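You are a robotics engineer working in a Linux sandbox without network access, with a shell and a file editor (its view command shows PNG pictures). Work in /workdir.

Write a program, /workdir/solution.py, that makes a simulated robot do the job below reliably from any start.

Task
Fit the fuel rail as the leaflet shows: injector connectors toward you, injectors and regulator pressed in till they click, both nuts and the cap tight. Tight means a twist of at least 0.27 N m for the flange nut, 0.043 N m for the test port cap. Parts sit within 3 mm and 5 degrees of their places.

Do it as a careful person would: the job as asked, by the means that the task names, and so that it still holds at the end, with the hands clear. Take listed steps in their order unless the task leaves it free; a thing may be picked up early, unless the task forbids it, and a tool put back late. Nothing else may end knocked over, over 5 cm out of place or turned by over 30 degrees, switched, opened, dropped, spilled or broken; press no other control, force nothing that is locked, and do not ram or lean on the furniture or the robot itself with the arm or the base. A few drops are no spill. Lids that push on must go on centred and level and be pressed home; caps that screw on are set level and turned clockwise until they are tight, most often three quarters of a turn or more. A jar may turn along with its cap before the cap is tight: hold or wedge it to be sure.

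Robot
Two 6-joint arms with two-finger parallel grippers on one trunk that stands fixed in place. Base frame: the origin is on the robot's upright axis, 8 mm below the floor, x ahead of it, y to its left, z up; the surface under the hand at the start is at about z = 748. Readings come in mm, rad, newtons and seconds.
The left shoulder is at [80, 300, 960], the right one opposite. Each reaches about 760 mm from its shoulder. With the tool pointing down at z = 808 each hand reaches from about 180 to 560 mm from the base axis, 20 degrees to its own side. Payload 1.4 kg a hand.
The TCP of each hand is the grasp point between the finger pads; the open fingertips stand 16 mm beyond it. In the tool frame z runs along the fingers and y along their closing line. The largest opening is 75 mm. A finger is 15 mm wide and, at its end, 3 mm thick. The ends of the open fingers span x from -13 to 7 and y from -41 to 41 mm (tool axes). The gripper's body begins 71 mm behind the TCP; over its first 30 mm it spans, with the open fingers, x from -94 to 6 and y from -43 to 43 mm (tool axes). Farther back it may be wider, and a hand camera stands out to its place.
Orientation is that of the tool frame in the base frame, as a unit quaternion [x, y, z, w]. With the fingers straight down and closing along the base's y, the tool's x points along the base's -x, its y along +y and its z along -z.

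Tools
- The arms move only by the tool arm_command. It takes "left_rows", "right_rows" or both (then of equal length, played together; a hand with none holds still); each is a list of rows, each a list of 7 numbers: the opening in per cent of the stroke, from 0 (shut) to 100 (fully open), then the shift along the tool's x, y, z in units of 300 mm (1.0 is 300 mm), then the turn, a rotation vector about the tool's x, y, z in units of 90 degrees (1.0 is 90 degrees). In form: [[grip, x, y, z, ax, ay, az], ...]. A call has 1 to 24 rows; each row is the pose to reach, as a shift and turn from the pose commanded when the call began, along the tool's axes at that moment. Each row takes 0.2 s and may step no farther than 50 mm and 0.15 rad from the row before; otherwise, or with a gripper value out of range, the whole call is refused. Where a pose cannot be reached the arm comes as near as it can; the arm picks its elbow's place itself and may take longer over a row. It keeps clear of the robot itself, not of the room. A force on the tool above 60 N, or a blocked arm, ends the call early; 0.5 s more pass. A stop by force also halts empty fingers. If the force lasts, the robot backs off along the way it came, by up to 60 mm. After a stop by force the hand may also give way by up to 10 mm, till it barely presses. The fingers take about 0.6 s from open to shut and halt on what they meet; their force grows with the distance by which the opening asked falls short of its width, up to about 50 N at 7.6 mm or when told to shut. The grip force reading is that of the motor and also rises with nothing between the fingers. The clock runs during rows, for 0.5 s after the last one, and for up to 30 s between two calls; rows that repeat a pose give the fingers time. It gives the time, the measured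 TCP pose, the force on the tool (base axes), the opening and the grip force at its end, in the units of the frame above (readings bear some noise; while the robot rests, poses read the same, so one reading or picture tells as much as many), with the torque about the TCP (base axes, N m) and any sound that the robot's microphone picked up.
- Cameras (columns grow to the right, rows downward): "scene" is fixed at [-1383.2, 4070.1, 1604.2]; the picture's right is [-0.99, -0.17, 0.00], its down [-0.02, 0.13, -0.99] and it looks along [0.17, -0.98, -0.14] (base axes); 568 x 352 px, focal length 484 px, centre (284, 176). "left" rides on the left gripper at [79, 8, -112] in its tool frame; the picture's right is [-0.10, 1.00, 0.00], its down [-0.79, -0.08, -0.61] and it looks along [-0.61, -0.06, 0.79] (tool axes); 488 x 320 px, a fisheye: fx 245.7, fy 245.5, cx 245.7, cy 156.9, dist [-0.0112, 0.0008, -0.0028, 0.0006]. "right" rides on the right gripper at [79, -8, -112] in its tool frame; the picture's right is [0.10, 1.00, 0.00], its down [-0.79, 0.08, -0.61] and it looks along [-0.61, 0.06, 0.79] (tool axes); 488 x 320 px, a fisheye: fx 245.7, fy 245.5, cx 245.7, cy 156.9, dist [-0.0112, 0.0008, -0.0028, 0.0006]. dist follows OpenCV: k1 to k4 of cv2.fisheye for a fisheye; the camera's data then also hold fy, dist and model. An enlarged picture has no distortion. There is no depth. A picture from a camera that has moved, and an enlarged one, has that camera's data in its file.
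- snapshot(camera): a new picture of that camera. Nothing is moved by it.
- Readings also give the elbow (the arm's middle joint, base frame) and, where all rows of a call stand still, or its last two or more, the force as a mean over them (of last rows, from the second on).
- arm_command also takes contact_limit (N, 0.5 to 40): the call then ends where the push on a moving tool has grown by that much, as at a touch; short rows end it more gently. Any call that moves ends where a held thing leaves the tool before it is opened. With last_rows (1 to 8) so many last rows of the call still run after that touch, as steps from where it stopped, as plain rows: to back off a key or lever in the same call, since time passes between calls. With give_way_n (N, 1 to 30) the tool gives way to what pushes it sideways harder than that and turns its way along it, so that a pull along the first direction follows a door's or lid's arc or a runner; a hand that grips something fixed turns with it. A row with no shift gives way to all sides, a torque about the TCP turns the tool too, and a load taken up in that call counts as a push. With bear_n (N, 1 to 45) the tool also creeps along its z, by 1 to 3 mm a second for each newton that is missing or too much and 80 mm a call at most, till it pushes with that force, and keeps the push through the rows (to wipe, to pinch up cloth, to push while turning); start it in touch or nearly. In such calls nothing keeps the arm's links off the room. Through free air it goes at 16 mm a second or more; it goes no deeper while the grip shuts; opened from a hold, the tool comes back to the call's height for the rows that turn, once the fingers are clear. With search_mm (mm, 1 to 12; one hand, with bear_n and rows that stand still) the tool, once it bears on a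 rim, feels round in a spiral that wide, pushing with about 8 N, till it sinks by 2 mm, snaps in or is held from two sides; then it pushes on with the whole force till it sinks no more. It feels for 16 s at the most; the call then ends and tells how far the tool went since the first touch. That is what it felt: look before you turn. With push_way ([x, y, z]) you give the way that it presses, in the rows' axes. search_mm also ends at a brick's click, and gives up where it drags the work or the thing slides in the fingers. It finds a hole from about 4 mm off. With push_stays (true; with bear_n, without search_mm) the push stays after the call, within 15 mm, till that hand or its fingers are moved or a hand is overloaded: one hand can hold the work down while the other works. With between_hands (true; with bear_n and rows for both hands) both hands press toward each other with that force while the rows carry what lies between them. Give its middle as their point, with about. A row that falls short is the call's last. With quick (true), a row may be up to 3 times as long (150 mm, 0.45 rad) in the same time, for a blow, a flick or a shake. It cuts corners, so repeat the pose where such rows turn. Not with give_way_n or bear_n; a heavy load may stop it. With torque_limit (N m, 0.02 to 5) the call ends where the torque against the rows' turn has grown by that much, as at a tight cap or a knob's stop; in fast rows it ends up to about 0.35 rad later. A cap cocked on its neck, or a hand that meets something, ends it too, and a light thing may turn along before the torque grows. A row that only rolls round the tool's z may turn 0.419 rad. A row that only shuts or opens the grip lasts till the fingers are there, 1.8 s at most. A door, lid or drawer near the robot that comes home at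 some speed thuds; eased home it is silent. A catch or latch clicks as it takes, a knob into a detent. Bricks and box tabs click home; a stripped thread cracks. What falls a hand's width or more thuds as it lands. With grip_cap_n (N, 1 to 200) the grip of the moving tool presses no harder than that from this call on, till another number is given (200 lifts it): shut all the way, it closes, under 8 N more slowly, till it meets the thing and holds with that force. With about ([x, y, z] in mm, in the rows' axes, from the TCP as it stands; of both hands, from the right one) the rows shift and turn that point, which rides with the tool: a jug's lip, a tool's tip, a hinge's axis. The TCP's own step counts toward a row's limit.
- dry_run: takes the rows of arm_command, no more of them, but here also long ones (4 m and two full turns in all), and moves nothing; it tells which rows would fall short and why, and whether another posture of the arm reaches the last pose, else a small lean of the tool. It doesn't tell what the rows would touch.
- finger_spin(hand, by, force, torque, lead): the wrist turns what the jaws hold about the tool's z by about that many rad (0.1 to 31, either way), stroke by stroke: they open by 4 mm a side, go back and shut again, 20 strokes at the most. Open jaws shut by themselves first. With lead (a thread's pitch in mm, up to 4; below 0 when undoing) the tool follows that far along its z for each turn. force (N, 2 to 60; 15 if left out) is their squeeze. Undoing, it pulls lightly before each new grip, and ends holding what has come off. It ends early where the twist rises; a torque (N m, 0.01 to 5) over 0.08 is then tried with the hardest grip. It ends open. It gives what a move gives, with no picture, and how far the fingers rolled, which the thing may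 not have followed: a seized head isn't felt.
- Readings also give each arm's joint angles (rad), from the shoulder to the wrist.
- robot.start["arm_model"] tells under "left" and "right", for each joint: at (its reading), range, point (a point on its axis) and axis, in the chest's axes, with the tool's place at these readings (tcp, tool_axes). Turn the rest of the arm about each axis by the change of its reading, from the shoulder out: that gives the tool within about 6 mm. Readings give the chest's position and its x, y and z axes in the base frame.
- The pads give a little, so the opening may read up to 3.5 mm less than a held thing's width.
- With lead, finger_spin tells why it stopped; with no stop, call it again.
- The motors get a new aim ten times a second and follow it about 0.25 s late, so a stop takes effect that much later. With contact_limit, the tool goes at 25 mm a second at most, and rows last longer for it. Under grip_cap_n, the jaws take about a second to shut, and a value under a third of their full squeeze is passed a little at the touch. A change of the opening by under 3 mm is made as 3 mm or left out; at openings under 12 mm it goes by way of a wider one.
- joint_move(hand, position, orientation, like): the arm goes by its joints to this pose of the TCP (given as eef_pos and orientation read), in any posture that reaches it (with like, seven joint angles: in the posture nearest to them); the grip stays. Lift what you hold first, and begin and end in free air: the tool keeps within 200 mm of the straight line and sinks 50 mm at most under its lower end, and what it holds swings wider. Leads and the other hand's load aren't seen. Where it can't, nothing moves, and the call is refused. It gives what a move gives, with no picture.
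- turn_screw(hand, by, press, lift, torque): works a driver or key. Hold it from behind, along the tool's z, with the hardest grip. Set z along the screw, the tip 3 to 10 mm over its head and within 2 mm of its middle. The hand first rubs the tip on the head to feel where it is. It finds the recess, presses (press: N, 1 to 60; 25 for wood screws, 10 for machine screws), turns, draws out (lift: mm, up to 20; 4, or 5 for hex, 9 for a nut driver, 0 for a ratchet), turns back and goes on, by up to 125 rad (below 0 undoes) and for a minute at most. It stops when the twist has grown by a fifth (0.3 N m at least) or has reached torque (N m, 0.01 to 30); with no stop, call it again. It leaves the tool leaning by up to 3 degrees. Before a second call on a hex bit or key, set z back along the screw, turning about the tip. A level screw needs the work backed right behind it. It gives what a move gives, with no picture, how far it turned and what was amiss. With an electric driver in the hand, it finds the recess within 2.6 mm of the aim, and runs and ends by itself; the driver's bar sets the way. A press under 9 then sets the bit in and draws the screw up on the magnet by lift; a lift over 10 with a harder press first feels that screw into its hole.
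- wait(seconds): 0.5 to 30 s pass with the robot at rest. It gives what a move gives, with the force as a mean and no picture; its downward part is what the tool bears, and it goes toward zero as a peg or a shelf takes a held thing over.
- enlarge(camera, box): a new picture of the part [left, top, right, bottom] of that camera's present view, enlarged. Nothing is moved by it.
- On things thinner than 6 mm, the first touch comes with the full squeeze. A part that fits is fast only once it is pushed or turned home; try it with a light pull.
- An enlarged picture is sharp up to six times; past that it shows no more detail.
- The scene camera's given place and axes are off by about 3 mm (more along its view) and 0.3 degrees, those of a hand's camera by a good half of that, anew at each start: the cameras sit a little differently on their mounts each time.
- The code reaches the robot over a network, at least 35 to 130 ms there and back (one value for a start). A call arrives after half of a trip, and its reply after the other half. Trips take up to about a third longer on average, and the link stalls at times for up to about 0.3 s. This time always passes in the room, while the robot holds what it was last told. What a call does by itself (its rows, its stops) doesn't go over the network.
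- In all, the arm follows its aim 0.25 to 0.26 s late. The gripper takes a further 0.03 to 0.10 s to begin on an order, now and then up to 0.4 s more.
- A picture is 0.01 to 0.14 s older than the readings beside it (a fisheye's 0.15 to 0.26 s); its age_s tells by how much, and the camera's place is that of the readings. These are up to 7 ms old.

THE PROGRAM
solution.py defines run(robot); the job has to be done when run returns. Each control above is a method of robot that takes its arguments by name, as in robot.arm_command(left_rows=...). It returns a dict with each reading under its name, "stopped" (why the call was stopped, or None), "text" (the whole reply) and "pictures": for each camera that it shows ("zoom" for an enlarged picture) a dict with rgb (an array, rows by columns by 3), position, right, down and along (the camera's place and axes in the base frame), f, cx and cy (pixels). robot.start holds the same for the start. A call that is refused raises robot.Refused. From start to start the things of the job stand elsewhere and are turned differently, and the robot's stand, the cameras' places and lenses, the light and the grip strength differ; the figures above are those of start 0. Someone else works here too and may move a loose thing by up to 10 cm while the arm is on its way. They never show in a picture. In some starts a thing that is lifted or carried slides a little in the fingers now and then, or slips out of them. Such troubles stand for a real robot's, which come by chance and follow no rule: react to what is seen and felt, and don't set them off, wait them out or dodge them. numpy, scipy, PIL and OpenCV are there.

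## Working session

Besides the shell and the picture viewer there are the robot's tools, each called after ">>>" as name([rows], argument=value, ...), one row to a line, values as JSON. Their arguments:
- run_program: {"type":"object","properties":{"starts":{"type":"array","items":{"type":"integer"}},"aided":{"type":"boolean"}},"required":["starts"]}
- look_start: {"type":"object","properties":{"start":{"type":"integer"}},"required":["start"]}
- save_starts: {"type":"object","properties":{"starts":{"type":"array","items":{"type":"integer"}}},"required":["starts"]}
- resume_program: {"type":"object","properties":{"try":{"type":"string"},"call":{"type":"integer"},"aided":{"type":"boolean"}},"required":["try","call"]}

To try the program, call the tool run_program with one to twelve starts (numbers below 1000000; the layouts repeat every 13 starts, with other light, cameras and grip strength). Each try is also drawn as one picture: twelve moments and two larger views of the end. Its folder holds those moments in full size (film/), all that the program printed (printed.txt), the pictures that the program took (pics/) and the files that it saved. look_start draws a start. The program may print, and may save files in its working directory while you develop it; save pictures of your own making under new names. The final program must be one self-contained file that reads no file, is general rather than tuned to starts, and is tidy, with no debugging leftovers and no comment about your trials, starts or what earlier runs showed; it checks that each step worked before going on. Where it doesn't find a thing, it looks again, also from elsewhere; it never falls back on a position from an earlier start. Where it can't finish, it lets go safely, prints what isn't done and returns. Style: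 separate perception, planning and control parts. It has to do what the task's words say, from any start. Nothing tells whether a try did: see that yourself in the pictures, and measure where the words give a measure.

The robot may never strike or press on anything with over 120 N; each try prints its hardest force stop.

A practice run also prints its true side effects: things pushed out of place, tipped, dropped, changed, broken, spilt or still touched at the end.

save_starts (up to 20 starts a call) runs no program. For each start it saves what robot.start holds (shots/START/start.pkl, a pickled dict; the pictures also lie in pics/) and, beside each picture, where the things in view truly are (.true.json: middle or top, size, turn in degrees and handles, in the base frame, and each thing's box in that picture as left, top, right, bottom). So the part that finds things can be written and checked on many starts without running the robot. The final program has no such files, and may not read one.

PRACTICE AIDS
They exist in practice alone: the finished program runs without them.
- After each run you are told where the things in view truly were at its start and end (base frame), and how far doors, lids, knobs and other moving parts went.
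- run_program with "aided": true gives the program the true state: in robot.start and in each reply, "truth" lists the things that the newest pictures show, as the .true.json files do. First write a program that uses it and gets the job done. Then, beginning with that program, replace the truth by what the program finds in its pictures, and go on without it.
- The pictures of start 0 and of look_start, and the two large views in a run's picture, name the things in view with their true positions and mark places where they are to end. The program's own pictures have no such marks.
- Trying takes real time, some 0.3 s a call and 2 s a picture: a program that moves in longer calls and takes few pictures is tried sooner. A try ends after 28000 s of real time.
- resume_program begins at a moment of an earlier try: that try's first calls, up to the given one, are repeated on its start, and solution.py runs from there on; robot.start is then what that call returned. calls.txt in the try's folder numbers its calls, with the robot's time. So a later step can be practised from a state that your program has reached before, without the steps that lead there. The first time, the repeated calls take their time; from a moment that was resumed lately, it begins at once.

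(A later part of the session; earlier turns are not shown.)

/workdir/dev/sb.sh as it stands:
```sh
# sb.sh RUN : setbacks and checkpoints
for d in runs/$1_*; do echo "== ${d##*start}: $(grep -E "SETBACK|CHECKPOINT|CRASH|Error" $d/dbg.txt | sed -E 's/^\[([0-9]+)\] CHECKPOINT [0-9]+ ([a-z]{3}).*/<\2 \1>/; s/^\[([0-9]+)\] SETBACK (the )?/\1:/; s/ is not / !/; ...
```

>>> run_program(starts=[134,135,136,137,138,139,140,141,142])

```text
start 134: the program ran to its end; ended at 3426 s after 1404 calls; force stops 0; side effects: none; picture: runs/064_start134/film.png
truly, at the start (base frame, mm): injector seal middle [388.0, 308.0, 780.0], turned -90.0 degrees; injector seal middle [452.0, 308.0, 780.0], turned -90.0 degrees; injector seal middle [516.0, 309.0, 780.0], turned -90.0 degrees; injector seal middle [581.0, 309.0, 780.0], turned -90.0 degrees; fuel rail middle [409.0, -25.0, 770.0], turned -91.0 degrees; rail spacer middle [393.0, -276.0, 780.0], turned -90.0 degrees; rail spacer middle [457.0, -275.0, 780.0], turned -90.0 degrees; green injector middle [316.0, 205.0, 756.0], turned 159.0 degrees; green injector middle [489.0, 402.0, 756.0], turned -41.0 degrees; flange nut middle [394.0, -344.0, 771.0], turned -90.0 degrees; flange nut middle [458.0, -343.0, 771.0], turned -90.0 degrees; pressure regulator middle [580.0, -206.0, 774.0], turned -41.0 degrees; test port cap middle [527.0, -343.0, 775.0], turned -90.0 degrees; rail parts block middle [489.0, -309.0, 760.0], turned -90.0 degrees; nut driver middle [462.0, -475.0, 823.0], turned -104.0 degrees; nut driver stand middle [462.0, -475.0, 764.0], turned -104.0 degrees
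truly, at the end (base frame, mm): injector seal middle [521.0, -154.0, 821.0], turned -149.0 degrees; injector seal middle [518.0, 117.0, 821.0], turned 136.0 degrees; injector seal middle [520.0, -64.0, 821.0], turned -135.0 degrees; injector seal middle [520.0, 27.0, 821.0], turned -135.0 degrees; fuel rail middle [542.0, -8.0, 897.0], turned -90.0 degrees; green injector middle [512.0, -155.0, 847.0], turned -89.0 degrees; green injector middle [511.0, -64.0, 847.0], turned -88.0 degrees; green injector middle [510.0, 118.0, 847.0], turned -90.0 degrees; green injector middle [511.0, 27.0, 847.0], turned -90.0 degrees; flange nut middle [565.0, -109.0, 896.0], turned -129.0 degrees; flange nut middle [564.0, 73.0, 896.0], turned -86.0 degrees; pressure regulator middle [521.0, -180.0, 936.0], turned -135.0 degrees; test port cap middle [519.0, 141.0, 920.0], turned 124.0 degrees; nut driver middle [461.0, -475.0, 823.0], turned -102.0 degrees; nut driver stand middle [461.0, -475.0, 764.0], turned -104.0 degrees; rail parts block middle [489.0, -309.0, 760.0], turned -90.0 degrees
UNDONE []

start 135: the program ran to its end; ended at 3913 s after 1753 calls; force stops 0; side effects: none; picture: runs/064_start135/film.png
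truly, at the start (base frame, mm): injector seal middle [417.0, 251.0, 761.0], turned -79.0 degrees; injector seal middle [472.0, 262.0, 761.0], turned -79.0 degrees; injector seal middle [527.0, 272.0, 761.0], turned -79.0 degrees; injector seal middle [582.0, 283.0, 761.0], turned -79.0 degrees; fuel rail middle [459.0, -45.0, 753.0], turned 91.0 degrees; rail spacer middle [502.0, -302.0, 762.0], turned -92.0 degrees; rail spacer middle [558.0, -304.0, 762.0], turned -92.0 degrees; green injector middle [376.0, -58.0, 741.0], turned -60.0 degrees; green injector middle [701.0, 284.0, 741.0], turned 0.0 degrees; green injector middle [446.0, 343.0, 741.0], turned -46.0 degrees; flange nut middle [499.0, -361.0, 754.0], turned -92.0 degrees; flange nut middle [555.0, -364.0, 754.0], turned -92.0 degrees; pressure regulator middle [617.0, -254.0, 748.0], turned -93.0 degrees; test port cap middle [616.0, -366.0, 758.0], turned -92.0 degrees; nut driver middle [513.0, -484.0, 800.0], turned -79.0 degrees; nut driver stand middle [513.0, -484.0, 747.0], turned -79.0 degrees
truly, at the end (base frame, mm): injector seal middle [569.0, -155.0, 798.0], turned -57.0 degrees; injector seal middle [560.0, 83.0, 798.0], turned -37.0 degrees; injector seal middle [566.0, -75.0, 798.0], turned -118.0 degrees; injector seal middle [563.0, 4.0, 798.0], turned -91.0 degrees; fuel rail middle [584.0, -25.0, 864.0], turned -88.0 degrees; rail spacer middle [607.0, -114.0, 843.0], turned 3.0 degrees; rail spacer middle [601.0, 45.0, 843.0], turned -45.0 degrees; green injector middle [561.0, -155.0, 820.0], turned -87.0 degrees; green injector middle [555.0, 4.0, 820.0], turned -89.0 degrees; green injector middle [552.0, 83.0, 821.0], turned -87.0 degrees; green injector middle [558.0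, -76.0, 820.0], turned -86.0 degrees; flange nut middle [607.0, -114.0, 863.0], turned 39.0 degrees; flange nut middle [600.0, 45.0, 863.0], turned 24.0 degrees; pressure regulator middle [569.0, -176.0, 898.0], turned 31.0 degrees; test port cap middle [560.0, 104.0, 884.0], turned 65.0 degrees; nut driver middle [513.0, -484.0, 800.0], turned -78.0 degrees
UNDONE []

start 136: the program ran to its end; ended at 2985 s after 1354 calls; force stops 0; side effects: none; picture: runs/064_start136/film.png
truly, at the start (base frame, mm): injector seal middle [431.0, 266.0, 778.0], turned -93.0 degrees; injector seal middle [488.0, 263.0, 778.0], turned -93.0 degrees; injector seal middle [545.0, 259.0, 778.0], turned -93.0 degrees; fuel rail middle [352.0, -77.0, 769.0], turned -94.0 degrees; rail spacer middle [446.0, -305.0, 778.0], turned -100.0 degrees; rail spacer middle [502.0, -315.0, 778.0], turned -100.0 degrees; green injector middle [452.0, 43.0, 758.0], turned -149.0 degrees; green injector middle [509.0, 132.0, 757.0], turned -123.0 degrees; green injector middle [522.0, 346.0, 757.0], turned 72.0 degrees; flange nut middle [435.0, -365.0, 770.0], turned -100.0 degrees; flange nut middle [491.0, -375.0, 770.0], turned -100.0 degrees; pressure regulator middle [658.0, -184.0, 766.0], turned -15.0 degrees; test port cap middle [552.0, -385.0, 774.0], turned -100.0 degrees; injector block middle [514.0, 228.0, 760.0], turned -93.0 degrees; rail parts block middle [524.0, -350.0, 761.0], turned -100.0 degrees
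truly, at the end (base frame, mm): injector seal middle [514.0, -186.0, 815.0], turned -152.0 degrees; injector seal middle [520.0, -105.0, 815.0], turned -124.0 degrees; injector seal middle [531.0, 56.0, 815.0], turned -153.0 degrees; injector seal middle [526.0, -24.0, 815.0], turned -108.0 degrees; fuel rail middle [543.0, -56.0, 882.0], turned -94.0 degrees; rail spacer middle [556.0, -148.0, 861.0], turned -109.0 degrees; rail spacer middle [569.0, 13.0, 861.0], turned -98.0 degrees; green injector middle [518.0, -24.0, 838.0], turned -95.0 degrees; green injector middle [506.0, -185.0, 838.0], turned -95.0 degrees; green injector middle [523.0, 57.0, 838.0], turned -94.0 degrees; green injector middle [512.0, -104.0, 838.0], turned -95.0 degrees; flange nut middle [556.0, -148.0, 881.0], turned 169.0 degrees; flange nut middle [568.0, 13.0, 881.0], turned 154.0 degrees; pressure regulator middle [511.0, -207.0, 917.0], turned -20.0 degrees; test port cap middle [533.0, 78.0, 903.0], turned 86.0 degrees; nut driver middle [466.0, -514.0, 817.0], turned -130.0 degrees
UNDONE []

start 137: the program ran to its end; ended at 3236 s after 1367 calls; force stops 0; side effects: none; picture: runs/064_start137/film.png
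truly, at the start (base frame, mm): injector seal middle [378.0, 291.0, 772.0], turned -85.0 degrees; injector seal middle [437.0, 296.0, 772.0], turned -85.0 degrees; injector seal middle [496.0, 302.0, 772.0], turned -85.0 degrees; injector seal middle [555.0, 307.0, 772.0], turned -85.0 degrees; fuel rail middle [414.0, -12.0, 763.0], turned -80.0 degrees; rail spacer middle [407.0, -294.0, 772.0], turned -82.0 degrees; rail spacer middle [466.0, -285.0, 772.0], turned -82.0 degrees; green injector middle [522.0, 186.0, 750.0], turned 93.0 degrees; green injector middle [494.0, 364.0, 750.0], turned -149.0 degrees; green injector middle [384.0, 384.0, 750.0], turned 117.0 degrees; flange nut middle [416.0, -356.0, 764.0], turned -82.0 degrees; flange nut middle [475.0, -348.0, 764.0], turned -82.0 degrees; pressure regulator middle [687.0, -131.0, 759.0], turned 3.0 degrees; test port cap middle [538.0, -339.0, 768.0], turned -82.0 degrees; injector block middle [469.0, 265.0, 754.0], turned -85.0 degrees; rail parts block middle [500.0, -312.0, 754.0], turned -82.0 degrees
truly, at the end (base frame, mm): injector seal middle [543.0, -147.0, 810.0], turned -160.0 degrees; injector seal middle [520.0, 104.0, 810.0], turned -162.0 degrees; injector seal middle [535.0, -63.0, 810.0], turned -143.0 degrees; injector seal middle [527.0, 20.0, 810.0], turned -173.0 degrees; fuel rail middle [551.0, -9.0, 880.0], turned -85.0 degrees; green injector middle [527.0, -64.0, 834.0], turned -85.0 degrees; green injector middle [511.0, 103.0, 834.0], turned -84.0 degrees; green injector middle [519.0, 20.0, 834.0], turned -85.0 degrees; green injector middle [534.0, -147.0, 834.0], turned -85.0 degrees; flange nut middle [580.0, -101.0, 879.0], turned -51.0 degrees; flange nut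 middle [565.0, 66.0, 879.0], turned -62.0 degrees; pressure regulator middle [544.0, -169.0, 916.0], turned 25.0 degrees; test port cap middle [518.0, 126.0, 902.0], turned -61.0 degrees; nut driver middle [548.0, -473.0, 812.0], turned -89.0 degrees; rail parts block middle [500.0, -312.0, 754.0], turned -82.0 degrees; injector block middle [469.0, 265.0, 754.0], turned -85.0 degrees
UNDONE []

start 138: the program ran to its end; ended at 2855 s after 1235 calls; force stops 0; side effects: none; picture: runs/064_start138/film.png
truly, at the start (base frame, mm): injector seal middle [392.0, 172.0, 771.0], turned -92.0 degrees; injector seal middle [449.0, 171.0, 771.0], turned -92.0 degrees; injector seal middle [506.0, 169.0, 771.0], turned -92.0 degrees; injector seal middle [563.0, 168.0, 771.0], turned -92.0 degrees; fuel rail middle [374.0, -123.0, 762.0], turned -100.0 degrees; rail spacer middle [349.0, -365.0, 771.0], turned -93.0 degrees; rail spacer middle [406.0, -368.0, 771.0], turned -93.0 degrees; green injector middle [607.0, 50.0, 750.0], turned 98.0 degrees; green injector middle [431.0, 257.0, 750.0], turned 165.0 degrees; green injector middle [638.0, -160.0, 752.0], turned -14.0 degrees; green injector middle [637.0, 230.0, 750.0], turned 112.0 degrees; flange nut middle [346.0, -426.0, 763.0], turned -93.0 degrees; flange nut middle [403.0, -428.0, 763.0], turned -93.0 degrees; pressure regulator middle [467.0, -374.0, 774.0], turned -93.0 degrees; test port cap middle [465.0, -431.0, 767.0], turned -93.0 degrees; rail parts block middle [433.0, -399.0, 754.0], turned -93.0 degrees
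truly, at the end (base frame, mm): injector seal middle [505.0, -195.0, 808.0], turned -119.0 degrees; injector seal middle [503.0, -276.0, 808.0], turned -123.0 degrees; injector seal middle [506.0, -113.0, 808.0], turned -121.0 degrees; injector seal middle [509.0, -33.0, 808.0], turned -122.0 degrees; fuel rail middle [525.0, -145.0, 875.0], turned -92.0 degrees; rail spacer middle [547.0, -75.0, 854.0], turned -106.0 degrees; green injector middle [496.0, -194.0, 831.0], turned -92.0 degrees; green injector middle [494.0, -275.0, 831.0], turned -91.0 degrees; green injector middle [501.0, -33.0, 831.0], turned -91.0 degrees; green injector middle [498.0, -114.0, 831.0], turned -92.0 degrees; flange nut middle [543.0, -236.0, 874.0], turned 59.0 degrees; flange nut middle [547.0, -75.0, 874.0], turned 98.0 degrees; pressure regulator middle [501.0, -297.0, 909.0], turned -93.0 degrees; test port cap middle [509.0, -12.0, 896.0], turned -21.0 degrees; rail parts block middle [433.0, -399.0, 754.0], turned -93.0 degrees; nut driver middle [593.0, -582.0, 810.0], turned -79.0 degrees
UNDONE []

start 139: the program ran to its end; ended at 3342 s after 1351 calls; force stops 0; side effects: none; picture: runs/064_start139/film.png
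truly, at the start (base frame, mm): injector seal middle [334.0, 389.0, 765.0], turned -104.0 degrees; injector seal middle [389.0, 375.0, 765.0], turned -104.0 degrees; injector seal middle [444.0, 361.0, 765.0], turned -104.0 degrees; injector seal middle [499.0, 348.0, 765.0], turned -104.0 degrees; fuel rail middle [358.0, 47.0, 757.0], turned -83.0 degrees; rail spacer middle [445.0, -245.0, 766.0], turned -84.0 degrees; rail spacer middle [501.0, -240.0, 766.0], turned -84.0 degrees; green injector middle [295.0, 457.0, 744.0], turned -170.0 degrees; green injector middle [611.0, 209.0, 744.0], turned -33.0 degrees; green injector middle [482.0, 238.0, 745.0], turned 85.0 degrees; green injector middle [354.0, 498.0, 744.0], turned 123.0 degrees; flange nut middle [451.0, -305.0, 758.0], turned -84.0 degrees; flange nut middle [507.0, -300.0, 758.0], turned -84.0 degrees; pressure regulator middle [558.0, -164.0, 751.0], turned -58.0 degrees; test port cap middle [568.0, -294.0, 761.0], turned -84.0 degrees; nut driver middle [463.0, -421.0, 804.0], turned -109.0 degrees
truly, at the end (base frame, mm): injector seal middle [463.0, 152.0, 802.0], turned -115.0 degrees; injector seal middle [470.0, 72.0, 802.0], turned 76.0 degrees; injector seal middle [478.0, -7.0, 802.0], turned -5.0 degrees; injector seal middle [486.0, -87.0, 802.0], turned -101.0 degrees; fuel rail middle [493.0, 45.0, 868.0], turned -85.0 degrees; rail spacer middle [506.0, 117.0, 848.0], turned -115.0 degrees; rail spacer middle [521.0, -43.0, 848.0], turned -113.0 degrees; green injector middle [455.0, 152.0, 825.0], turned -85.0 degrees; green injector middle [470.0, -8.0, 825.0], turned -84.0 degrees; green injector middle [478.0, -88.0, 825.0], turned -85.0 degrees; green injector middle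 [463.0, 72.0, 825.0], turned -85.0 degrees; flange nut middle [506.0, 116.0, 867.0], turned -99.0 degrees; flange nut middle [521.0, -43.0, 867.0], turned -140.0 degrees; pressure regulator middle [487.0, -108.0, 903.0], turned -130.0 degrees; test port cap middle [462.0, 173.0, 889.0], turned -160.0 degrees; nut driver middle [463.0, -421.0, 804.0], turned -109.0 degrees
UNDONE []

start 140: the program ran to its end; ended at 2860 s after 1227 calls; force stops 0; side effects: none; picture: runs/064_start140/film.png
truly, at the start (base frame, mm): injector seal middle [372.0, 353.0, 765.0], turned -92.0 degrees; injector seal middle [436.0, 351.0, 765.0], turned -92.0 degrees; injector seal middle [500.0, 350.0, 765.0], turned -92.0 degrees; injector seal middle [564.0, 348.0, 765.0], turned -92.0 degrees; fuel rail middle [378.0, -20.0, 756.0], turned -88.0 degrees; rail spacer middle [372.0, -288.0, 766.0], turned -85.0 degrees; rail spacer middle [436.0, -282.0, 766.0], turned -85.0 degrees; green injector middle [429.0, 66.0, 748.0], turned -171.0 degrees; green injector middle [661.0, 148.0, 742.0], turned -12.0 degrees; green injector middle [287.0, 253.0, 742.0], turned 155.0 degrees; green injector middle [452.0, 200.0, 743.0], turned -30.0 degrees; flange nut middle [379.0, -356.0, 757.0], turned -85.0 degrees; flange nut middle [442.0, -350.0, 757.0], turned -85.0 degrees; pressure regulator middle [444.0, -74.0, 759.0], turned 90.0 degrees; test port cap middle [512.0, -344.0, 761.0], turned -85.0 degrees; injector block middle [467.0, 313.0, 745.0], turned -92.0 degrees
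truly, at the end (base frame, mm): injector seal middle [505.0, -164.0, 807.0], turned -121.0 degrees; injector seal middle [498.0, 107.0, 807.0], turned 0.0 degrees; injector seal middle [503.0, -74.0, 807.0], turned -119.0 degrees; injector seal middle [501.0, 17.0, 807.0], turned -118.0 degrees; fuel rail middle [524.0, -17.0, 882.0], turned -89.0 degrees; rail spacer middle [548.0, -118.0, 859.0], turned -74.0 degrees; rail spacer middle [544.0, 64.0, 859.0], turned -44.0 degrees; green injector middle [490.0, 108.0, 833.0], turned -88.0 degrees; green injector middle [492.0, 17.0, 833.0], turned -89.0 degrees; green injector middle [497.0, -165.0, 833.0], turned -88.0 degrees; green injector middle [494.0, -74.0, 833.0], turned -89.0 degrees; flange nut middle [549.0, -118.0, 881.0], turned 84.0 degrees; flange nut middle [545.0, 64.0, 881.0], turned 83.0 degrees; pressure regulator middle [505.0, -189.0, 921.0], turned -29.0 degrees; test port cap middle [499.0, 131.0, 906.0], turned -35.0 degrees; nut driver middle [526.0, -487.0, 809.0], turned -92.0 degrees
UNDONE []

start 141: the program ran to its end; ended at 2030 s after 813 calls; force stops 0; side effects: none; picture: runs/064_start141/film.png
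truly, at the start (base frame, mm): injector seal middle [364.0, 364.0, 773.0], turned -89.0 degrees; injector seal middle [422.0, 365.0, 773.0], turned -89.0 degrees; injector seal middle [480.0, 366.0, 773.0], turned -89.0 degrees; injector seal middle [539.0, 368.0, 773.0], turned -89.0 degrees; fuel rail middle [409.0, 11.0, 764.0], turned -73.0 degrees; rail spacer middle [444.0, -248.0, 774.0], turned -92.0 degrees; rail spacer middle [502.0, -251.0, 774.0], turned -92.0 degrees; green injector middle [475.0, 252.0, 752.0], turned 59.0 degrees; green injector middle [638.0, 370.0, 752.0], turned -138.0 degrees; green injector middle [683.0, 223.0, 752.0], turned -148.0 degrees; flange nut middle [441.0, -310.0, 765.0], turned -92.0 degrees; flange nut middle [499.0, -313.0, 765.0], turned -92.0 degrees; pressure regulator middle [596.0, -147.0, 768.0], turned 142.0 degrees; test port cap middle [562.0, -315.0, 769.0], turned -92.0 degrees; injector block middle [452.0, 332.0, 755.0], turned -89.0 degrees; nut driver middle [622.0, -448.0, 813.0], turned -58.0 degrees
truly, at the end (base frame, mm): injector seal middle [540.0, -107.0, 821.0], turned -158.0 degrees; injector seal middle [538.0, -110.0, 811.0], turned -174.0 degrees; injector seal middle [527.0, 55.0, 811.0], turned -146.0 degrees; injector seal middle [533.0, -27.0, 811.0], turned -102.0 degrees; fuel rail middle [409.0, 11.0, 764.0], turned -73.0 degrees; rail spacer middle [444.0, -248.0, 774.0], turned -92.0 degrees; rail spacer middle [502.0, -251.0, 774.0], turned -92.0 degrees; green injector middle [475.0, 252.0, 752.0], turned 59.0 degrees; green injector middle [638.0, 370.0, 752.0], turned -138.0 degrees; green injector middle [579.0, 185.0, 760.0], turned -85.0 degrees; green injector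 middle [683.0, 223.0, 752.0], turned -148.0 degrees; flange nut middle [441.0, -310.0, 765.0], turned -92.0 degrees; flange nut middle [499.0, -313.0, 765.0], turned -92.0 degrees; pressure regulator middle [596.0, -147.0, 768.0], turned 142.0 degrees; test port cap middle [562.0, -315.0, 769.0], turned -92.0 degrees; injector block middle [452.0, 332.0, 755.0], turned -89.0 degrees
UNDONE ['2 seal', '4 injector', '2 spacer', '1 rail', '2 nut', '1 cap', '1 regulator']

start 142: the program ran to its end; ended at 3563 s after 1495 calls; force stops 0; side effects: none; picture: runs/064_start142/film.png
truly, at the start (base frame, mm): injector seal middle [373.0, 297.0, 768.0], turned -85.0 degrees; injector seal middle [436.0, 303.0, 768.0], turned -85.0 degrees; injector seal middle [499.0, 309.0, 768.0], turned -85.0 degrees; injector seal middle [561.0, 315.0, 768.0], turned -85.0 degrees; fuel rail middle [405.0, -17.0, 759.0], turned -85.0 degrees; rail spacer middle [424.0, -285.0, 769.0], turned -85.0 degrees; rail spacer middle [487.0, -279.0, 769.0], turned -85.0 degrees; green injector middle [322.0, 28.0, 745.0], turned 159.0 degrees; green injector middle [626.0, 382.0, 745.0], turned -114.0 degrees; green injector middle [505.0, 374.0, 745.0], turned -91.0 degrees; green injector middle [419.0, 404.0, 745.0], turned -23.0 degrees; flange nut middle [430.0, -352.0, 760.0], turned -85.0 degrees; flange nut middle [493.0, -346.0, 760.0], turned -85.0 degrees; pressure regulator middle [599.0, -192.0, 762.0], turned -109.0 degrees; test port cap middle [561.0, -339.0, 764.0], turned -85.0 degrees; rail parts block middle [521.0, -309.0, 749.0], turned -85.0 degrees
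truly, at the end (base frame, mm): injector seal middle [519.0, 117.0, 809.0], turned 125.0 degrees; injector seal middle [543.0, -150.0, 809.0], turned -144.0 degrees; injector seal middle [535.0, -61.0, 809.0], turned -145.0 degrees; injector seal middle [527.0, 28.0, 809.0], turned -160.0 degrees; fuel rail middle [551.0, -4.0, 883.0], turned -85.0 degrees; rail spacer middle [566.0, 76.0, 860.0], turned -85.0 degrees; green injector middle [510.0, 116.0, 834.0], turned -85.0 degrees; green injector middle [518.0, 27.0, 834.0], turned -86.0 degrees; green injector middle [526.0, -61.0, 834.0], turned -86.0 degrees; green injector middle [534.0, -150.0, 834.0], turned -85.0 degrees; flange nut middle [566.0, 76.0, 882.0], turned 74.0 degrees; flange nut middle [582.0, -101.0, 882.0], turned -164.0 degrees; pressure regulator middle [545.0, -173.0, 921.0], turned 158.0 degrees; test port cap middle [517.0, 139.0, 906.0], turned 29.0 degrees; nut driver middle [519.0, -461.0, 811.0], turned -102.0 degrees; nut driver stand middle [519.0, -462.0, 752.0], turned -105.0 degrees
UNDONE []
```

```bash
cd /workdir; bash dev/sb.sh 064 | cut -c1-900; cat dev/d.sh
```

```text
== 134: <sur 157>;173:noway injector ;<lai 309>;<sea 451>;605:left stop stopped in row 6 (left hand);<inj 743>;<spa 794>;<rai 829>;910:left stop stopped in row 2 (left hand);<nut 1217>;<cap 1353>;<reg 1400>;
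== 135: <sur 130>;158:noway injector ;389:driver does not go in ;454:driver does not go in ;<lai 476>;573:seal is no longer between fingers ;599:seal !where it was put ;645:seal !where it was ;696:manifold !where it was ;707:seal !between fingers ;720:seal !between fingers ;734:seal is no longer between fingers ;747:seal !between fingers ;763:seal is no longer between fingers ;<sea 804>;1037:something holds left hand back ;1045:injector has turned in fingers ;<inj 1121>;<spa 1172>;1182:right stop stopped in row 7 (right ha;<rai 1242>;<nut 1599>;<cap 1705>;1715:regulator !between fingers ;<reg 1749>;
== 136: <sur 127>;<lai 158>;215:left stop stopped in row 13 (left hand;254:left stop stopped in row 6 (left hand);<sea 315>;<inj 594>;<spa 642>;<rai 674>;<nut 1198>;<cap 1322>;<reg 1350>;
== 137: <sur 133>;156:regulator !where it was ;166:regulator !where it was ;183:regulator !where it was ;<lai 299>;<sea 437>;<inj 727>;<spa 776>;<rai 809>;1041:nut !on its thread ;<nut 1204>;<cap 1305>;<reg 1363>;
== 138: <sur 124>;126:injector !where it was ;131:noway injector ;<lai 228>;330:noway seal ;<sea 404>;<inj 684>;<spa 733>;<rai 764>;<nut 1084>;<cap 1203>;<reg 1231>;
== 139: <sur 136>;<lai 137>;160:seal !where it was put ;179:seal !between fingers ;195:noway seal ;<sea 357>;465:left stop stopped in row 8 (left hand);<inj 643>;<spa 695>;<rai 728>;932:nut !where it was ;<nut 1189>;<cap 1316>;<reg 1347>;
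== 140: <sur 132>;<lai 133>;<sea 286>;<inj 564>;<spa 615>;<rai 654>;<nut 1025>;<cap 1121>;1133:right stop stopped in row 4 (right ha;<reg 1223>;
== 141: <sur 143>;<lai 144>;246:seal is no longer between fingers ;262:seal is no longer between fingers ;276:seal !between fingers ;290:seal is no longer between fingers ;319:right stop stopped in row 4 (right han;339:seal !where it was put ;597:seal has turned in fingers ;598:noway seal ;668:seal has turned in fingers ;723:seal !where it was put ;743:seal !where it was put ;<sea 809>;
== 142: <sur 143>;<lai 144>;<sea 286>;349:injector !where it was ;<inj 551>;<spa 598>;<rai 641>;858:nut !between fingers ;895:noway nut ;<nut 1349>;<cap 1458>;<reg 1491>;
# d.sh RUN_START from to : compact log
awk -v a=$2 -v b=$3 '{c=substr($1,2)+0} c>=a&&c<=b' runs/$1/dbg.txt | grep -v "^\[[0-9]*\] TEXT stopped" | sed -E 's/ +/ /g; s/\[ /[/g; s/ \]/]/g; s/m 0\./m ./; s/([0-9]\.[0-9])[0-9]+([] ])/\1\2/g; s/true-believed/tb/' | cut -c1-${W:-150}
```

```bash
cd /workdir; bash dev/d.sh 064_start141 144 345 | cut -c1-170 | head -220
```

```text
[144] CHECKPOINT 144 laid cpu 90
[144] plan seal 1.6 L(29/0>29/0)
[148] see seal m .86 n 304 [1.8 -1.6 -2.0] [0.0 0.0 0.]
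[148] room 4.0 1.1 [-1.8 1.6 2.0]
[150] see seal m .86 n 361 [-0.1 0.2 -0.1] [0.0 0.0 -0.]
[152] at grip [-0.2 0.9 0.0] [-5.2 -0.2 1.9]
[153] gripped 18.2 21.6 [-0.7 -0.4 -1.0] [-3.1 -0.5 0.5]
[155] wider 0.5 0.55
[155] see held seal m .55 n 265 [0.6 0.6 1.0] [-0.0 -0.0 -0.]
[158] see manifold m .83 n 1401 [0.2 -0.9 0.3] [-0.2 0.0 -0.0]
[160] see manifold m .76 n 737 [0.1 0.8 -0.9] [0.1 0.2 0.1]
[161] at 6 [0.5 0.5 6.3] [-0. -0.0 0.1] [-5.7 4.8 0.3]
[162] see manifold m .75 n 611 [-0.2 0.1 -0.0] [-0.2 -0.0 -0.0]
[163] see manifold m .77 n 1431 [-0.1 -0.4 0.0] [0.2 0.0 0.2]
[163] wider 0.5 0.55
[163] see held seal m .55 n 258 [0. -0.0 0.0] [-0.0 -0.0 0.]
[163] ranged m .80 n 52 [-1.3 0.7 0.9]
[163] sight [-0.6 1.1 7.3] None
[164] at -3.5 [-0.4 1.0 -1.9] [0.1 0.0 0.0] [-2.1 2.4 5.3]
[169] see manifold m .73 n 613 [-0.0 0.9 1.5] [-0.1 -0.1 0.0]
[169] see seal m .81 n 382 [0.4 -0.6 0.5] [-0.2 0.5 0.]
[169] released [0.0 0.5 2.8] [0.7 -0.0] None
[169] tamp left 1.0 [6. 0. 16.] 1.5034567065221578
[171] see manifold m .81 n 1318 [0.1 -1.1 -0.1] [-0.1 0.0 -0.0]
[174] see manifold m .79 n 1972 [-0.0 0.5 0.2] [-0.2 0.1 -0.1]
[176] press 22 [-1.4 0.6 -8.1 0.3 0.5 0.0] [-6. 3.8 23.9] 13.6
[179] see manifold m .74 n 531 [0.6 0.3 1.5] [-0.2 -0.0 0.0]
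[179] see seal m .76 n 344 [0.9 -0.0 0.1] [0.1 0.7 -0.]
[179] RESULT 1.0 mm .8 deg None
[179] plan seal 1.5 L(19/0>19/0)
[181] see seal m .84 n 420 [2.1 -1.5 -1.6] [-0. 0.0 0.]
[181] room 3.9 1.0 [-2.1 1.5 1.6]
[183] see seal m .85 n 404 [-0.5 0.1 -0.5] [0. 0.0 -0.]
[184] at grip [0.1 -0.8 -0.2] [-5.2 -0.9 1.]
[185] gripped 19.8 21.6 [0.1 -0.0 0.3] [2.5 0.2 1.9]
[187] wider 0.6 0.66
[187] see held seal m .65 n 313 [-0.0 -0.4 0.0] [0.1 0.1 -0.]
[189] see manifold m .84 n 470 [0.0 -0.0 -0.4] [-0.2 0.1 0.0]
[191] see manifold m .85 n 771 [1.3 1.5 -0.1] [0.1 -0.1 0.1]
[192] at 6 [-1.0 0.7 3.2] [0.0 0.1 0.1] [4.8 -1. 0.]
[193] see manifold m .75 n 427 [0.5 -0.0 0.6] [-0.1 -0.0 -0.0]
[194] see manifold m .78 n 692 [-2.1 -0.8 -1.8] [0.2 0.2 0.1]
[194] wider 0.6 0.65
[194] see held seal m .63 n 313 [0.0 0. 0.] [0.2 -0.0 0.]
[194] ranged m .78 n 96 [-0.5 1.6 1.2]
[194] sight [-2.0 2.5 3.8] None
[195] at 4 [0.5 0.4 4.8] [0.0 0.0 0.1] [-7.9 3.7 -0.5]
[196] at -3.5 [-1.2 1.4 -1.7] [0.2 0.3 0.1] [-3.8 2.2 3.6]
[201] see manifold m .73 n 499 [-0.7 -0.0 1.3] [-0.0 -0.0 -0.1]
[201] see seal m .81 n 386 [1.4 0.5 -0.8] [7.3 1.1 -0.0]
[201] released [0.1 1.6 1.8] [1.2 -7.3] None
[201] tamp left 0.8 [6. 0. 16.] 1.1122784253683011
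[203] see manifold m .80 n 662 [0.5 0.3 -0.4] [-0.2 0.1 0.1]
[206] see manifold m .72 n 1674 [-0.7 0.0 0.0] [0.1 0.1 -0.0]
[208] press 22 [-1.1 1.4 -5.3 0.5 -0.0 0.0] [0.7 -1. 18.2] 13.8
[211] see manifold m .78 n 494 [0.5 -0.8 1.3] [0. -0.0 0.0]
[211] see seal m .80 n 386 [0.5 -0.2 -0.2] [-0.2 0.8 -0.]
[211] RESULT 0.6 mm .9 deg None
[211] plan seal 1.7 L(39/0>40/0)
[213] see seal m .88 n 270 [1.8 -0.9 -1.8] [0.0 0.0 0.]
[213] room 4.2 0.6 [-1.8 0.9 1.8]
[215] see seal m .88 n 317 [-0.0 0.2 -0.4] [0.0 0.0 -0.]
[216] at grip [0.6 0.7 0.8] [-1.5 -0.9 2.1]
[217] gripped 20.0 21.6 [-1.6 -0.3 -1.0] [-0.8 -0.1 1.4]
[219] see held seal m .66 n 259 [0.1 -0.6 1.3] [0.0 0.1 0.]
[222] see manifold m .83 n 619 [2.0 1.0 0.7] [-0.2 -0.1 0.2]
[224] see manifold m .69 n 913 [-2.6 -0.9 -0.5] [-0.1 0.4 0.0]
[225] at 6 [-1.1 -0.2 6.5] [0.0 0.0 -0.0] [0. -1.5 1.1]
[226] see manifold m .72 n 300 [-1.9 -0.9 -0.7] [-0.1 -0.1 0.0]
[227] wider 0.6 0.75
[227] see manifold m .75 n 83 [0.3 0.4 -0.4] [0.0 0. -0.2]
[227] see held seal m .67 n 251 [0.6 0.6 0.0] [0.1 0.0 -0.]
[227] ranged m .39 n 94 [-1.2 1.2 0.6]
[227] sight [1.4 1.4 7.3] None
[228] at 4 [-1.3 0.5 2.7] [0.1 0.0 -0.0] [8.6 -5.8 -0.9]
[229] at -3.5 [-1.5 -0.1 -1.3] [-0.0 0.0 -0.1] [-4.6 5. 6.6]
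[234] see manifold m .75 n 477 [0.3 -1.7 2.2] [-0.1 -0.2 0.1]
[234] wider 0.4 0.78
[234] see seal m .78 n 264 [0.6 1.9 -1.8] [5.1 15.3 -0.1]
[234] released [-2.0 -0.1 1.7] [15.5 -4.6] None
[235] see manifold m .70 n 566 [-0.0 0.0 0.0] [-0.1 -0.2 0.0]
[235] wider 0.4 0.78
[235] see seal m .78 n 263 [-1.7 -0.5 1.4] [4.7 15.6 -0.0]
[235] RESULT 2.3 mm 16.3 deg None
[235] plan seal 2.3 R(13/1>29/0)
[239] see seal m .83 n 378 [0.9 1.8 -0.8] [0.1 -0.1 -0.1]
[240] see manifold m .81 n 1108 [0.1 -1.6 0.1] [-0.1 -0.0 0.0]
[240] room 1.1 0.2 [-1.1 -0.2 1.6]
[242] see seal m .84 n 354 [-0.3 0.2 -0.] [0.0 0.0 -0.0]
[243] at grip [-0.1 0.3 0.0] [-7.9 -2.5 0.4]
[244] gripped 21.2 21.6 [1.4 2.5 -0.8] [-5.6 -2.9 -0.0]
[246] wider 0.2 0.40
[246] see held seal m .40 n 373 [-7.2 3.2 -9.3] [-0.0 0.9 0.0]
[246] SETBACK the seal is no longer between the fingers 
[250] wider 0.4 0.83
[250] see seal m .83 n 316 [3.0 1.6 1.8] [-15.5 2.2 4.5]
[251] see manifold m .83 n 1113 [-1.5 -0.8 -0.4] [-0.0 -0.1 0.1]
[251] plan seal 1.8 R(23/1>45/0)
[253] see seal m .83 n 301 [0.2 1.9 -1.1] [0.0 0.1 -0.1]
[254] see manifold m .74 n 1052 [0.8 -0.9 1.7] [0.2 -0.0 0.1]
[254] room 2.0 0.6 [-1.1 -0.9 0.8]
[256] see seal m .86 n 296 [-0.1 -0.5 -1.0] [-0.1 0.1 0.0]
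[259] at grip [-0.2 0.1 -0.6] [1.1 -0.2 1.3]
[260] gripped 20.5 21.6 [-1.0 2.0 0.2] [-5.6 -3.0 -1.3]
[262] wider 0.1 0.39
[262] see held seal m .39 n 318 [-6.6 -3.2 -12.9] [-0.2 -0.7 0.2]
[262] SETBACK the seal is no longer between the fingers 
[266] wider 0.5 0.84
[266] see seal m .84 n 367 [2.4 0.5 0.6] [-5.5 -13.1 4.6]
[267] see manifold m .82 n 1250 [-1.5 -0.2 0.1] [-0.0 -0.1 -0.0]
[267] plan seal 1.7 R(27/2>45/0)
[269] see seal m .85 n 291 [-0.3 1.7 -3.4] [-0.1 -0.0 0.0]
[270] see manifold m .76 n 790 [1.3 -0.6 2.9] [0.1 0.0 0.0]
[270] room 1.3 0.6 [-0.9 -1.1 1.9]
[272] see seal m .87 n 299 [-0.0 -0.1 -0.0] [0.0 0.0 -0.0]
[274] at grip [0.5 -0.5 0.4] [3.5 2. 0.9]
[276] gripped 31.7 21.6 [-0.0 0.2 0.1] [-7.0 -2.0 -0.0]
[276] SETBACK the seal is not between the fingers 
[280] see seal m .84 n 282 [0.9 1.6 -1.0] [-0.0 0.0 -0.]
[281] see manifold m .71 n 1446 [-0.0 -0.5 1.6] [0.2 -0.0 0.0]
[281] plan seal 2.4 R(26/2>45/0)
[283] see seal m .88 n 275 [0.5 0.4 -2.5] [-0.0 -0.0 0.0]
[284] see manifold m .71 n 930 [-0.0 0.1 1.4] [0.0 0.1 0.0]
[284] room 1.3 0.6 [-0.4 -0.5 2.5]
[286] see seal m .87 n 300 [0.3 0.2 0.5] [0.0 0.0 -0.0]
[287] at grip [0.0 -0.2 -0.0] [-5.8 -2.5 1.]
[288] gripped 20.0 21.6 [4.3 0.0 0.3] [-7.0 -1.6 1.7]
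[290] wider 0.2 0.37
[290] see held seal m .28 n 242 [-0.1 -0.3 -0.7] [-0.0 0.0 -0.]
[290] round [0.1]
[290] in hand anew 0.74
[290] SETBACK the seal is no longer between the fingers 
[294] wider 0.4 0.79
[294] see seal m .79 n 265 [1.9 2.7 14.0] [6.7 20.2 -7.1]
[295] see manifold m .74 n 855 [0.6 0.7 0.6] [0.2 0.0 0.1]
[295] plan seal 2.0 R(23/6>50/0)
[297] see seal m .81 n 284 [0.8 -1.9 -4.1] [-0.1 0.1 0.0]
[298] see manifold m .72 n 1287 [0.0 2.2 3.5] [0.1 0.0 -0.0]
[298] room 1.7 0.6 [-0.8 -0.2 3.0]
[300] see seal m .83 n 282 [-0.1 0.6 0.4] [-0.0 -0. -0.0]
[302] at grip [-0.4 0.0 0.2] [-6.6 -2.3 0.3]
[303] gripped 20.7 21.6 [-2.4 2.6 0.2] [-2.3 -2.9 1.7]
[305] wider 0.3 0.41
[305] see held seal m .38 n 251 [-1.1 0.4 -1.0] [0.0 0.0 -0.0]
[308] see manifold m .79 n 337 [0.4 1.4 -0.3] [-0.3 -0.1 0.0]
[311] see manifold m .75 n 920 [0.1 0.1 0.1] [-0.2 0.0 -0.2]
[312] at 6 [3.9 2.2 7.9] [0.4 -0.8 -0.0] [-7.1 -6.6 -0.5]
[313] wider 0.6 0.68
[313] see manifold m .66 n 571 [-0.3 -0.1 0.3] [-0.1 -0.0 0.1]
[314] see manifold m .70 n 539 [-0.9 0.6 -0.7] [-0.1 0.1 -0.1]
[314] wider 0.4 0.43
[314] see held seal m .41 n 235 [-1.1 -0.9 0.6] [-0.0 -0.0 0.]
[314] ranged m .43 n 75 [0.6 -0.7 -0.1]
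[314] sight [3.0 1.3 8.2] None
[315] at 4 [-2.4 -2.0 1.7] [-0.3 0.4 -0.0] [-2. -1.5 -1.]
[316] at -3.5 [1.4 0.1 -2.4] [-0.0 -0.2 -0.0] [-6.4 -6.5 1.4]
[319] SETBACK the right arm was stopped: stopped in row 4 (right hand): the held thing left the tool; the commanded pose is now the measured one 
[323] see seal m .84 n 283 [2.0 1.2 -0.1] [6.0 -4.8 0.1]
[324] see manifold m .76 n 1007 [-2.3 0.7 1.4] [-0.1 0.1 0.1]
[324] tamp right 0.8 [6. 0. 16.] 1.0651761438372838
[326] see manifold m .79 n 572 [0.7 0.7 -0.6] [-0.1 -0.0 0.1]
[329] see manifold m .71 n 1398 [0.4 0.0 -0.2] [-0.0 -0.0 0.2]
[331] press 20 [0.2 0.7 -7.2 0. 0.2 -0.2] [1.8 -0.2 19.4] 13.3
[332] press 27 [-1.5 0.3 -9.4 0.0 0.4 -0.1] [-1.5 -1. 23.4] 13.8
[333] press 35 [-3.1 -0.2 -14.4 -0.2 1.1 -0.1] [-2.2 -1.1 27.] 13.8
[336] see manifold m .66 n 539 [0.3 -0.3 1.7] [0.0 -0.2 0.0]
[336] wider 0.2 0.34
[336] see seal m .29 n 382 [-1.0 1. -1.0] [-5.2 -7.0 0.0]
[338] see manifold m .83 n 645 [0.3 1.4 -1.1] [0.0 0.0 0.1]
[339] see manifold m .72 n 839 [-0.3 -0.2 0.3] [0.0 0.0 0.1]
[339] wider 0.3 0.41
[339] see seal m .32 n 397 [1.0 -1.0 0.3] [3.3 0.1 -0.]
[339] SETBACK the seal is not where it was put 
[341] wider 0.4 0.39
[341] see seal m .40 n 419 [2.5 4.5 2.1] [-2.1 -0.1 -0.0]
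[344] inspect seal [536.5 -113.1 809.6] right merit 0.6 match 0.6 shown 0.8 237
```

```bash
cd /workdir; bash dev/d.sh 064_start141 339 813 | grep -v "see manifold\|wider\|room\|at grip" | cut -c1-130 | awk 'NR<=25 || /plan|SETB|RESULT|released|gripped|tamp/' | head -90; ls runs/064_start141/pics | wc -l; cat dev/ms.py
```

```text
[339] see seal m .32 n 397 [1.0 -1.0 0.3] [3.3 0.1 -0.]
[339] SETBACK the seal is not where it was put 
[341] see seal m .40 n 419 [2.5 4.5 2.1] [-2.1 -0.1 -0.0]
[344] inspect seal [536.5 -113.1 809.6] right merit 0.6 match 0.6 shown 0.8 237
[346] round [0.0]
[346] inspect seal [537.7 -108.8 807.9] right merit 0.4 match 0.4 shown 0.9 797
[349] round [0.0]
[349] inspect seal [537.7 -108.8 807.9] right merit 0.5 match 0.5 shown 1.0 1050
[352] round [0.0]
[352] inspect seal [537.7 -108.8 807.9] right merit 0.4 match 0.4 shown 1.0 1463
[354] patch [515. -150. 806.6] 10 10 10
[356] patch [515. -150. 806.6] 10 10 10
[356] round [0.1 0.1 0.1 0.1 0.1 0.1 0.1 0.1 0.1]
[358] inspect seal [573.6 -141.0 768.0] right merit 0.0 match 0.6 shown 0.6 94
[361] round [0.0]
[361] inspect seal [573.6 -141.0 768.0] right merit 0.5 match 0.5 shown 0.4 150
[363] round [0.0]
[363] inspect seal [573.6 -141.0 768.0] right merit 0.0 match 0.5 shown 0.0 126
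[366] inspect seal [546.2 -55.4 762.7] right merit 0.0 match 0.7 shown 0.0 86
[369] inspect seal [546.2 -55.4 762.7] right merit 0.0 match 0.6 shown 0.0 102
[372] round [0.0]
[372] inspect seal [484.6 -99.8 748.6] right merit 0.0 match 0.5 shown 0.0 82
[375] round [0.0]
[375] inspect seal [484.6 -99.8 748.6] right merit 0.1 match 0.5 shown 0.3 245
[378] patch [565. 0. 766.2] 21 32 19
[574] plan seal 1.7 L(44/0>45/0)
[582] gripped 20.7 21.6 [-0.8 -0.1 -0.0] [-0.9 0.6 2.7]
[597] SETBACK the seal has turned in the fingers 
[598] plan seal inf 
[598] SETBACK there is no way to bring the seal to its place 
[607] plan seal 1.9 L(44/0>45/0)
[613] gripped 20.0 21.6 [-1.6 0.1 -1.3] [-2.4 -0.2 -0.0]
[645] released [-1.5 2.4 2.7] [14.8 -15.4] None
[646] RESULT 4.2 mm 22.0 deg None
[646] plan seal 2.2 R(13/1>35/0)
[655] gripped 19.8 21.6 [-0.1 -0.0 1.1] [6.1 2.4 1.7]
[668] SETBACK the seal has turned in the fingers 
[669] plan seal 3.0 R(37/16>49/4)up464,-288 R(0/0>0/0)
[675] plan seal 1.2 R(0/0>0/0)
[682] gripped 19.8 21.6 [-0.0 0.0 -0.5] [-0.1 0.0 0.1]
[709] released [0.6 -0.1 9.0] [0.0 -0.7] None
[709] tamp right 0.9 [6. 0. 16.] 1.2160836462989646
[723] SETBACK the seal is not where it was put 
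[726] tamp right 1.0 [1. 0. 16.] 1.1491620174022577
[743] SETBACK the seal is not where it was put 
[746] plan seal 1.4 R(5/0>4/0)
[756] gripped 20.0 21.6 [-1.1 -0.3 -1.8] [1.0 0.4 0.0]
[798] released [-0.1 0.8 6.7] [0.4 0.7] None
[798] tamp right 1.0 [-4. 0. 16.] 1.4769440372597267
[808] RESULT 9.6 mm .9 deg None
614
"""ms.py RUN cols scale [from to] : overlays of measure notes"""
exec(open('/workdir/dev/vt.py').read())
R=Run(sys.argv[1]); lo,hi=(int(sys.argv[4]),int(sys.argv[5])) if len(sys.argv)>5 else (0,10**9)
sel=[int(x) for x in sys.argv[4].split(',')] if len(sys.argv)==5 else None
ims=[];lab=[];sc=float(sys.argv[3])
for e in R.log:
    c=e['call']
    if e['name'] in('snapshot','enlarge') and lo<=c<=hi and (sel is None or c in sel):
        im=cv2.resize(R.rgb(c),None,fx=sc,fy=sc,interpolation=cv2.INTER_AREA)
        im=(255*(im/255.)**float(os.environ.get('G',.7))).astype(np.uint8); L=str(c)
        for n in R.tagged('measure'):
            if n['picture'].call==c and not os.environ.get('RAW'):
                L+=' %s %.2f'%(n['fit'].kind[:4],n['match'])
                for u,v in EdgeTrace(n['picture'],n['fit'],n['others'],7/sc).pixels: cv2.circle(im,(int(((u+.5)*sc-.5)*16),int(((v+.5)*sc-.5)*16)),12,(255,0,0) if n['fit'].kind!='manifold' else (0,80,255),-1,cv2.LINE_AA,4)
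        ims.append(im); lab.append(L)
sheet(ims,int(sys.argv[2]),1,lab,flip=True)
```

```bash
cd /workdir && python3 dev/ms.py 064_start141 4 0.7 226,227,234,323,336,339,341,344
```

```text
(no output)
```

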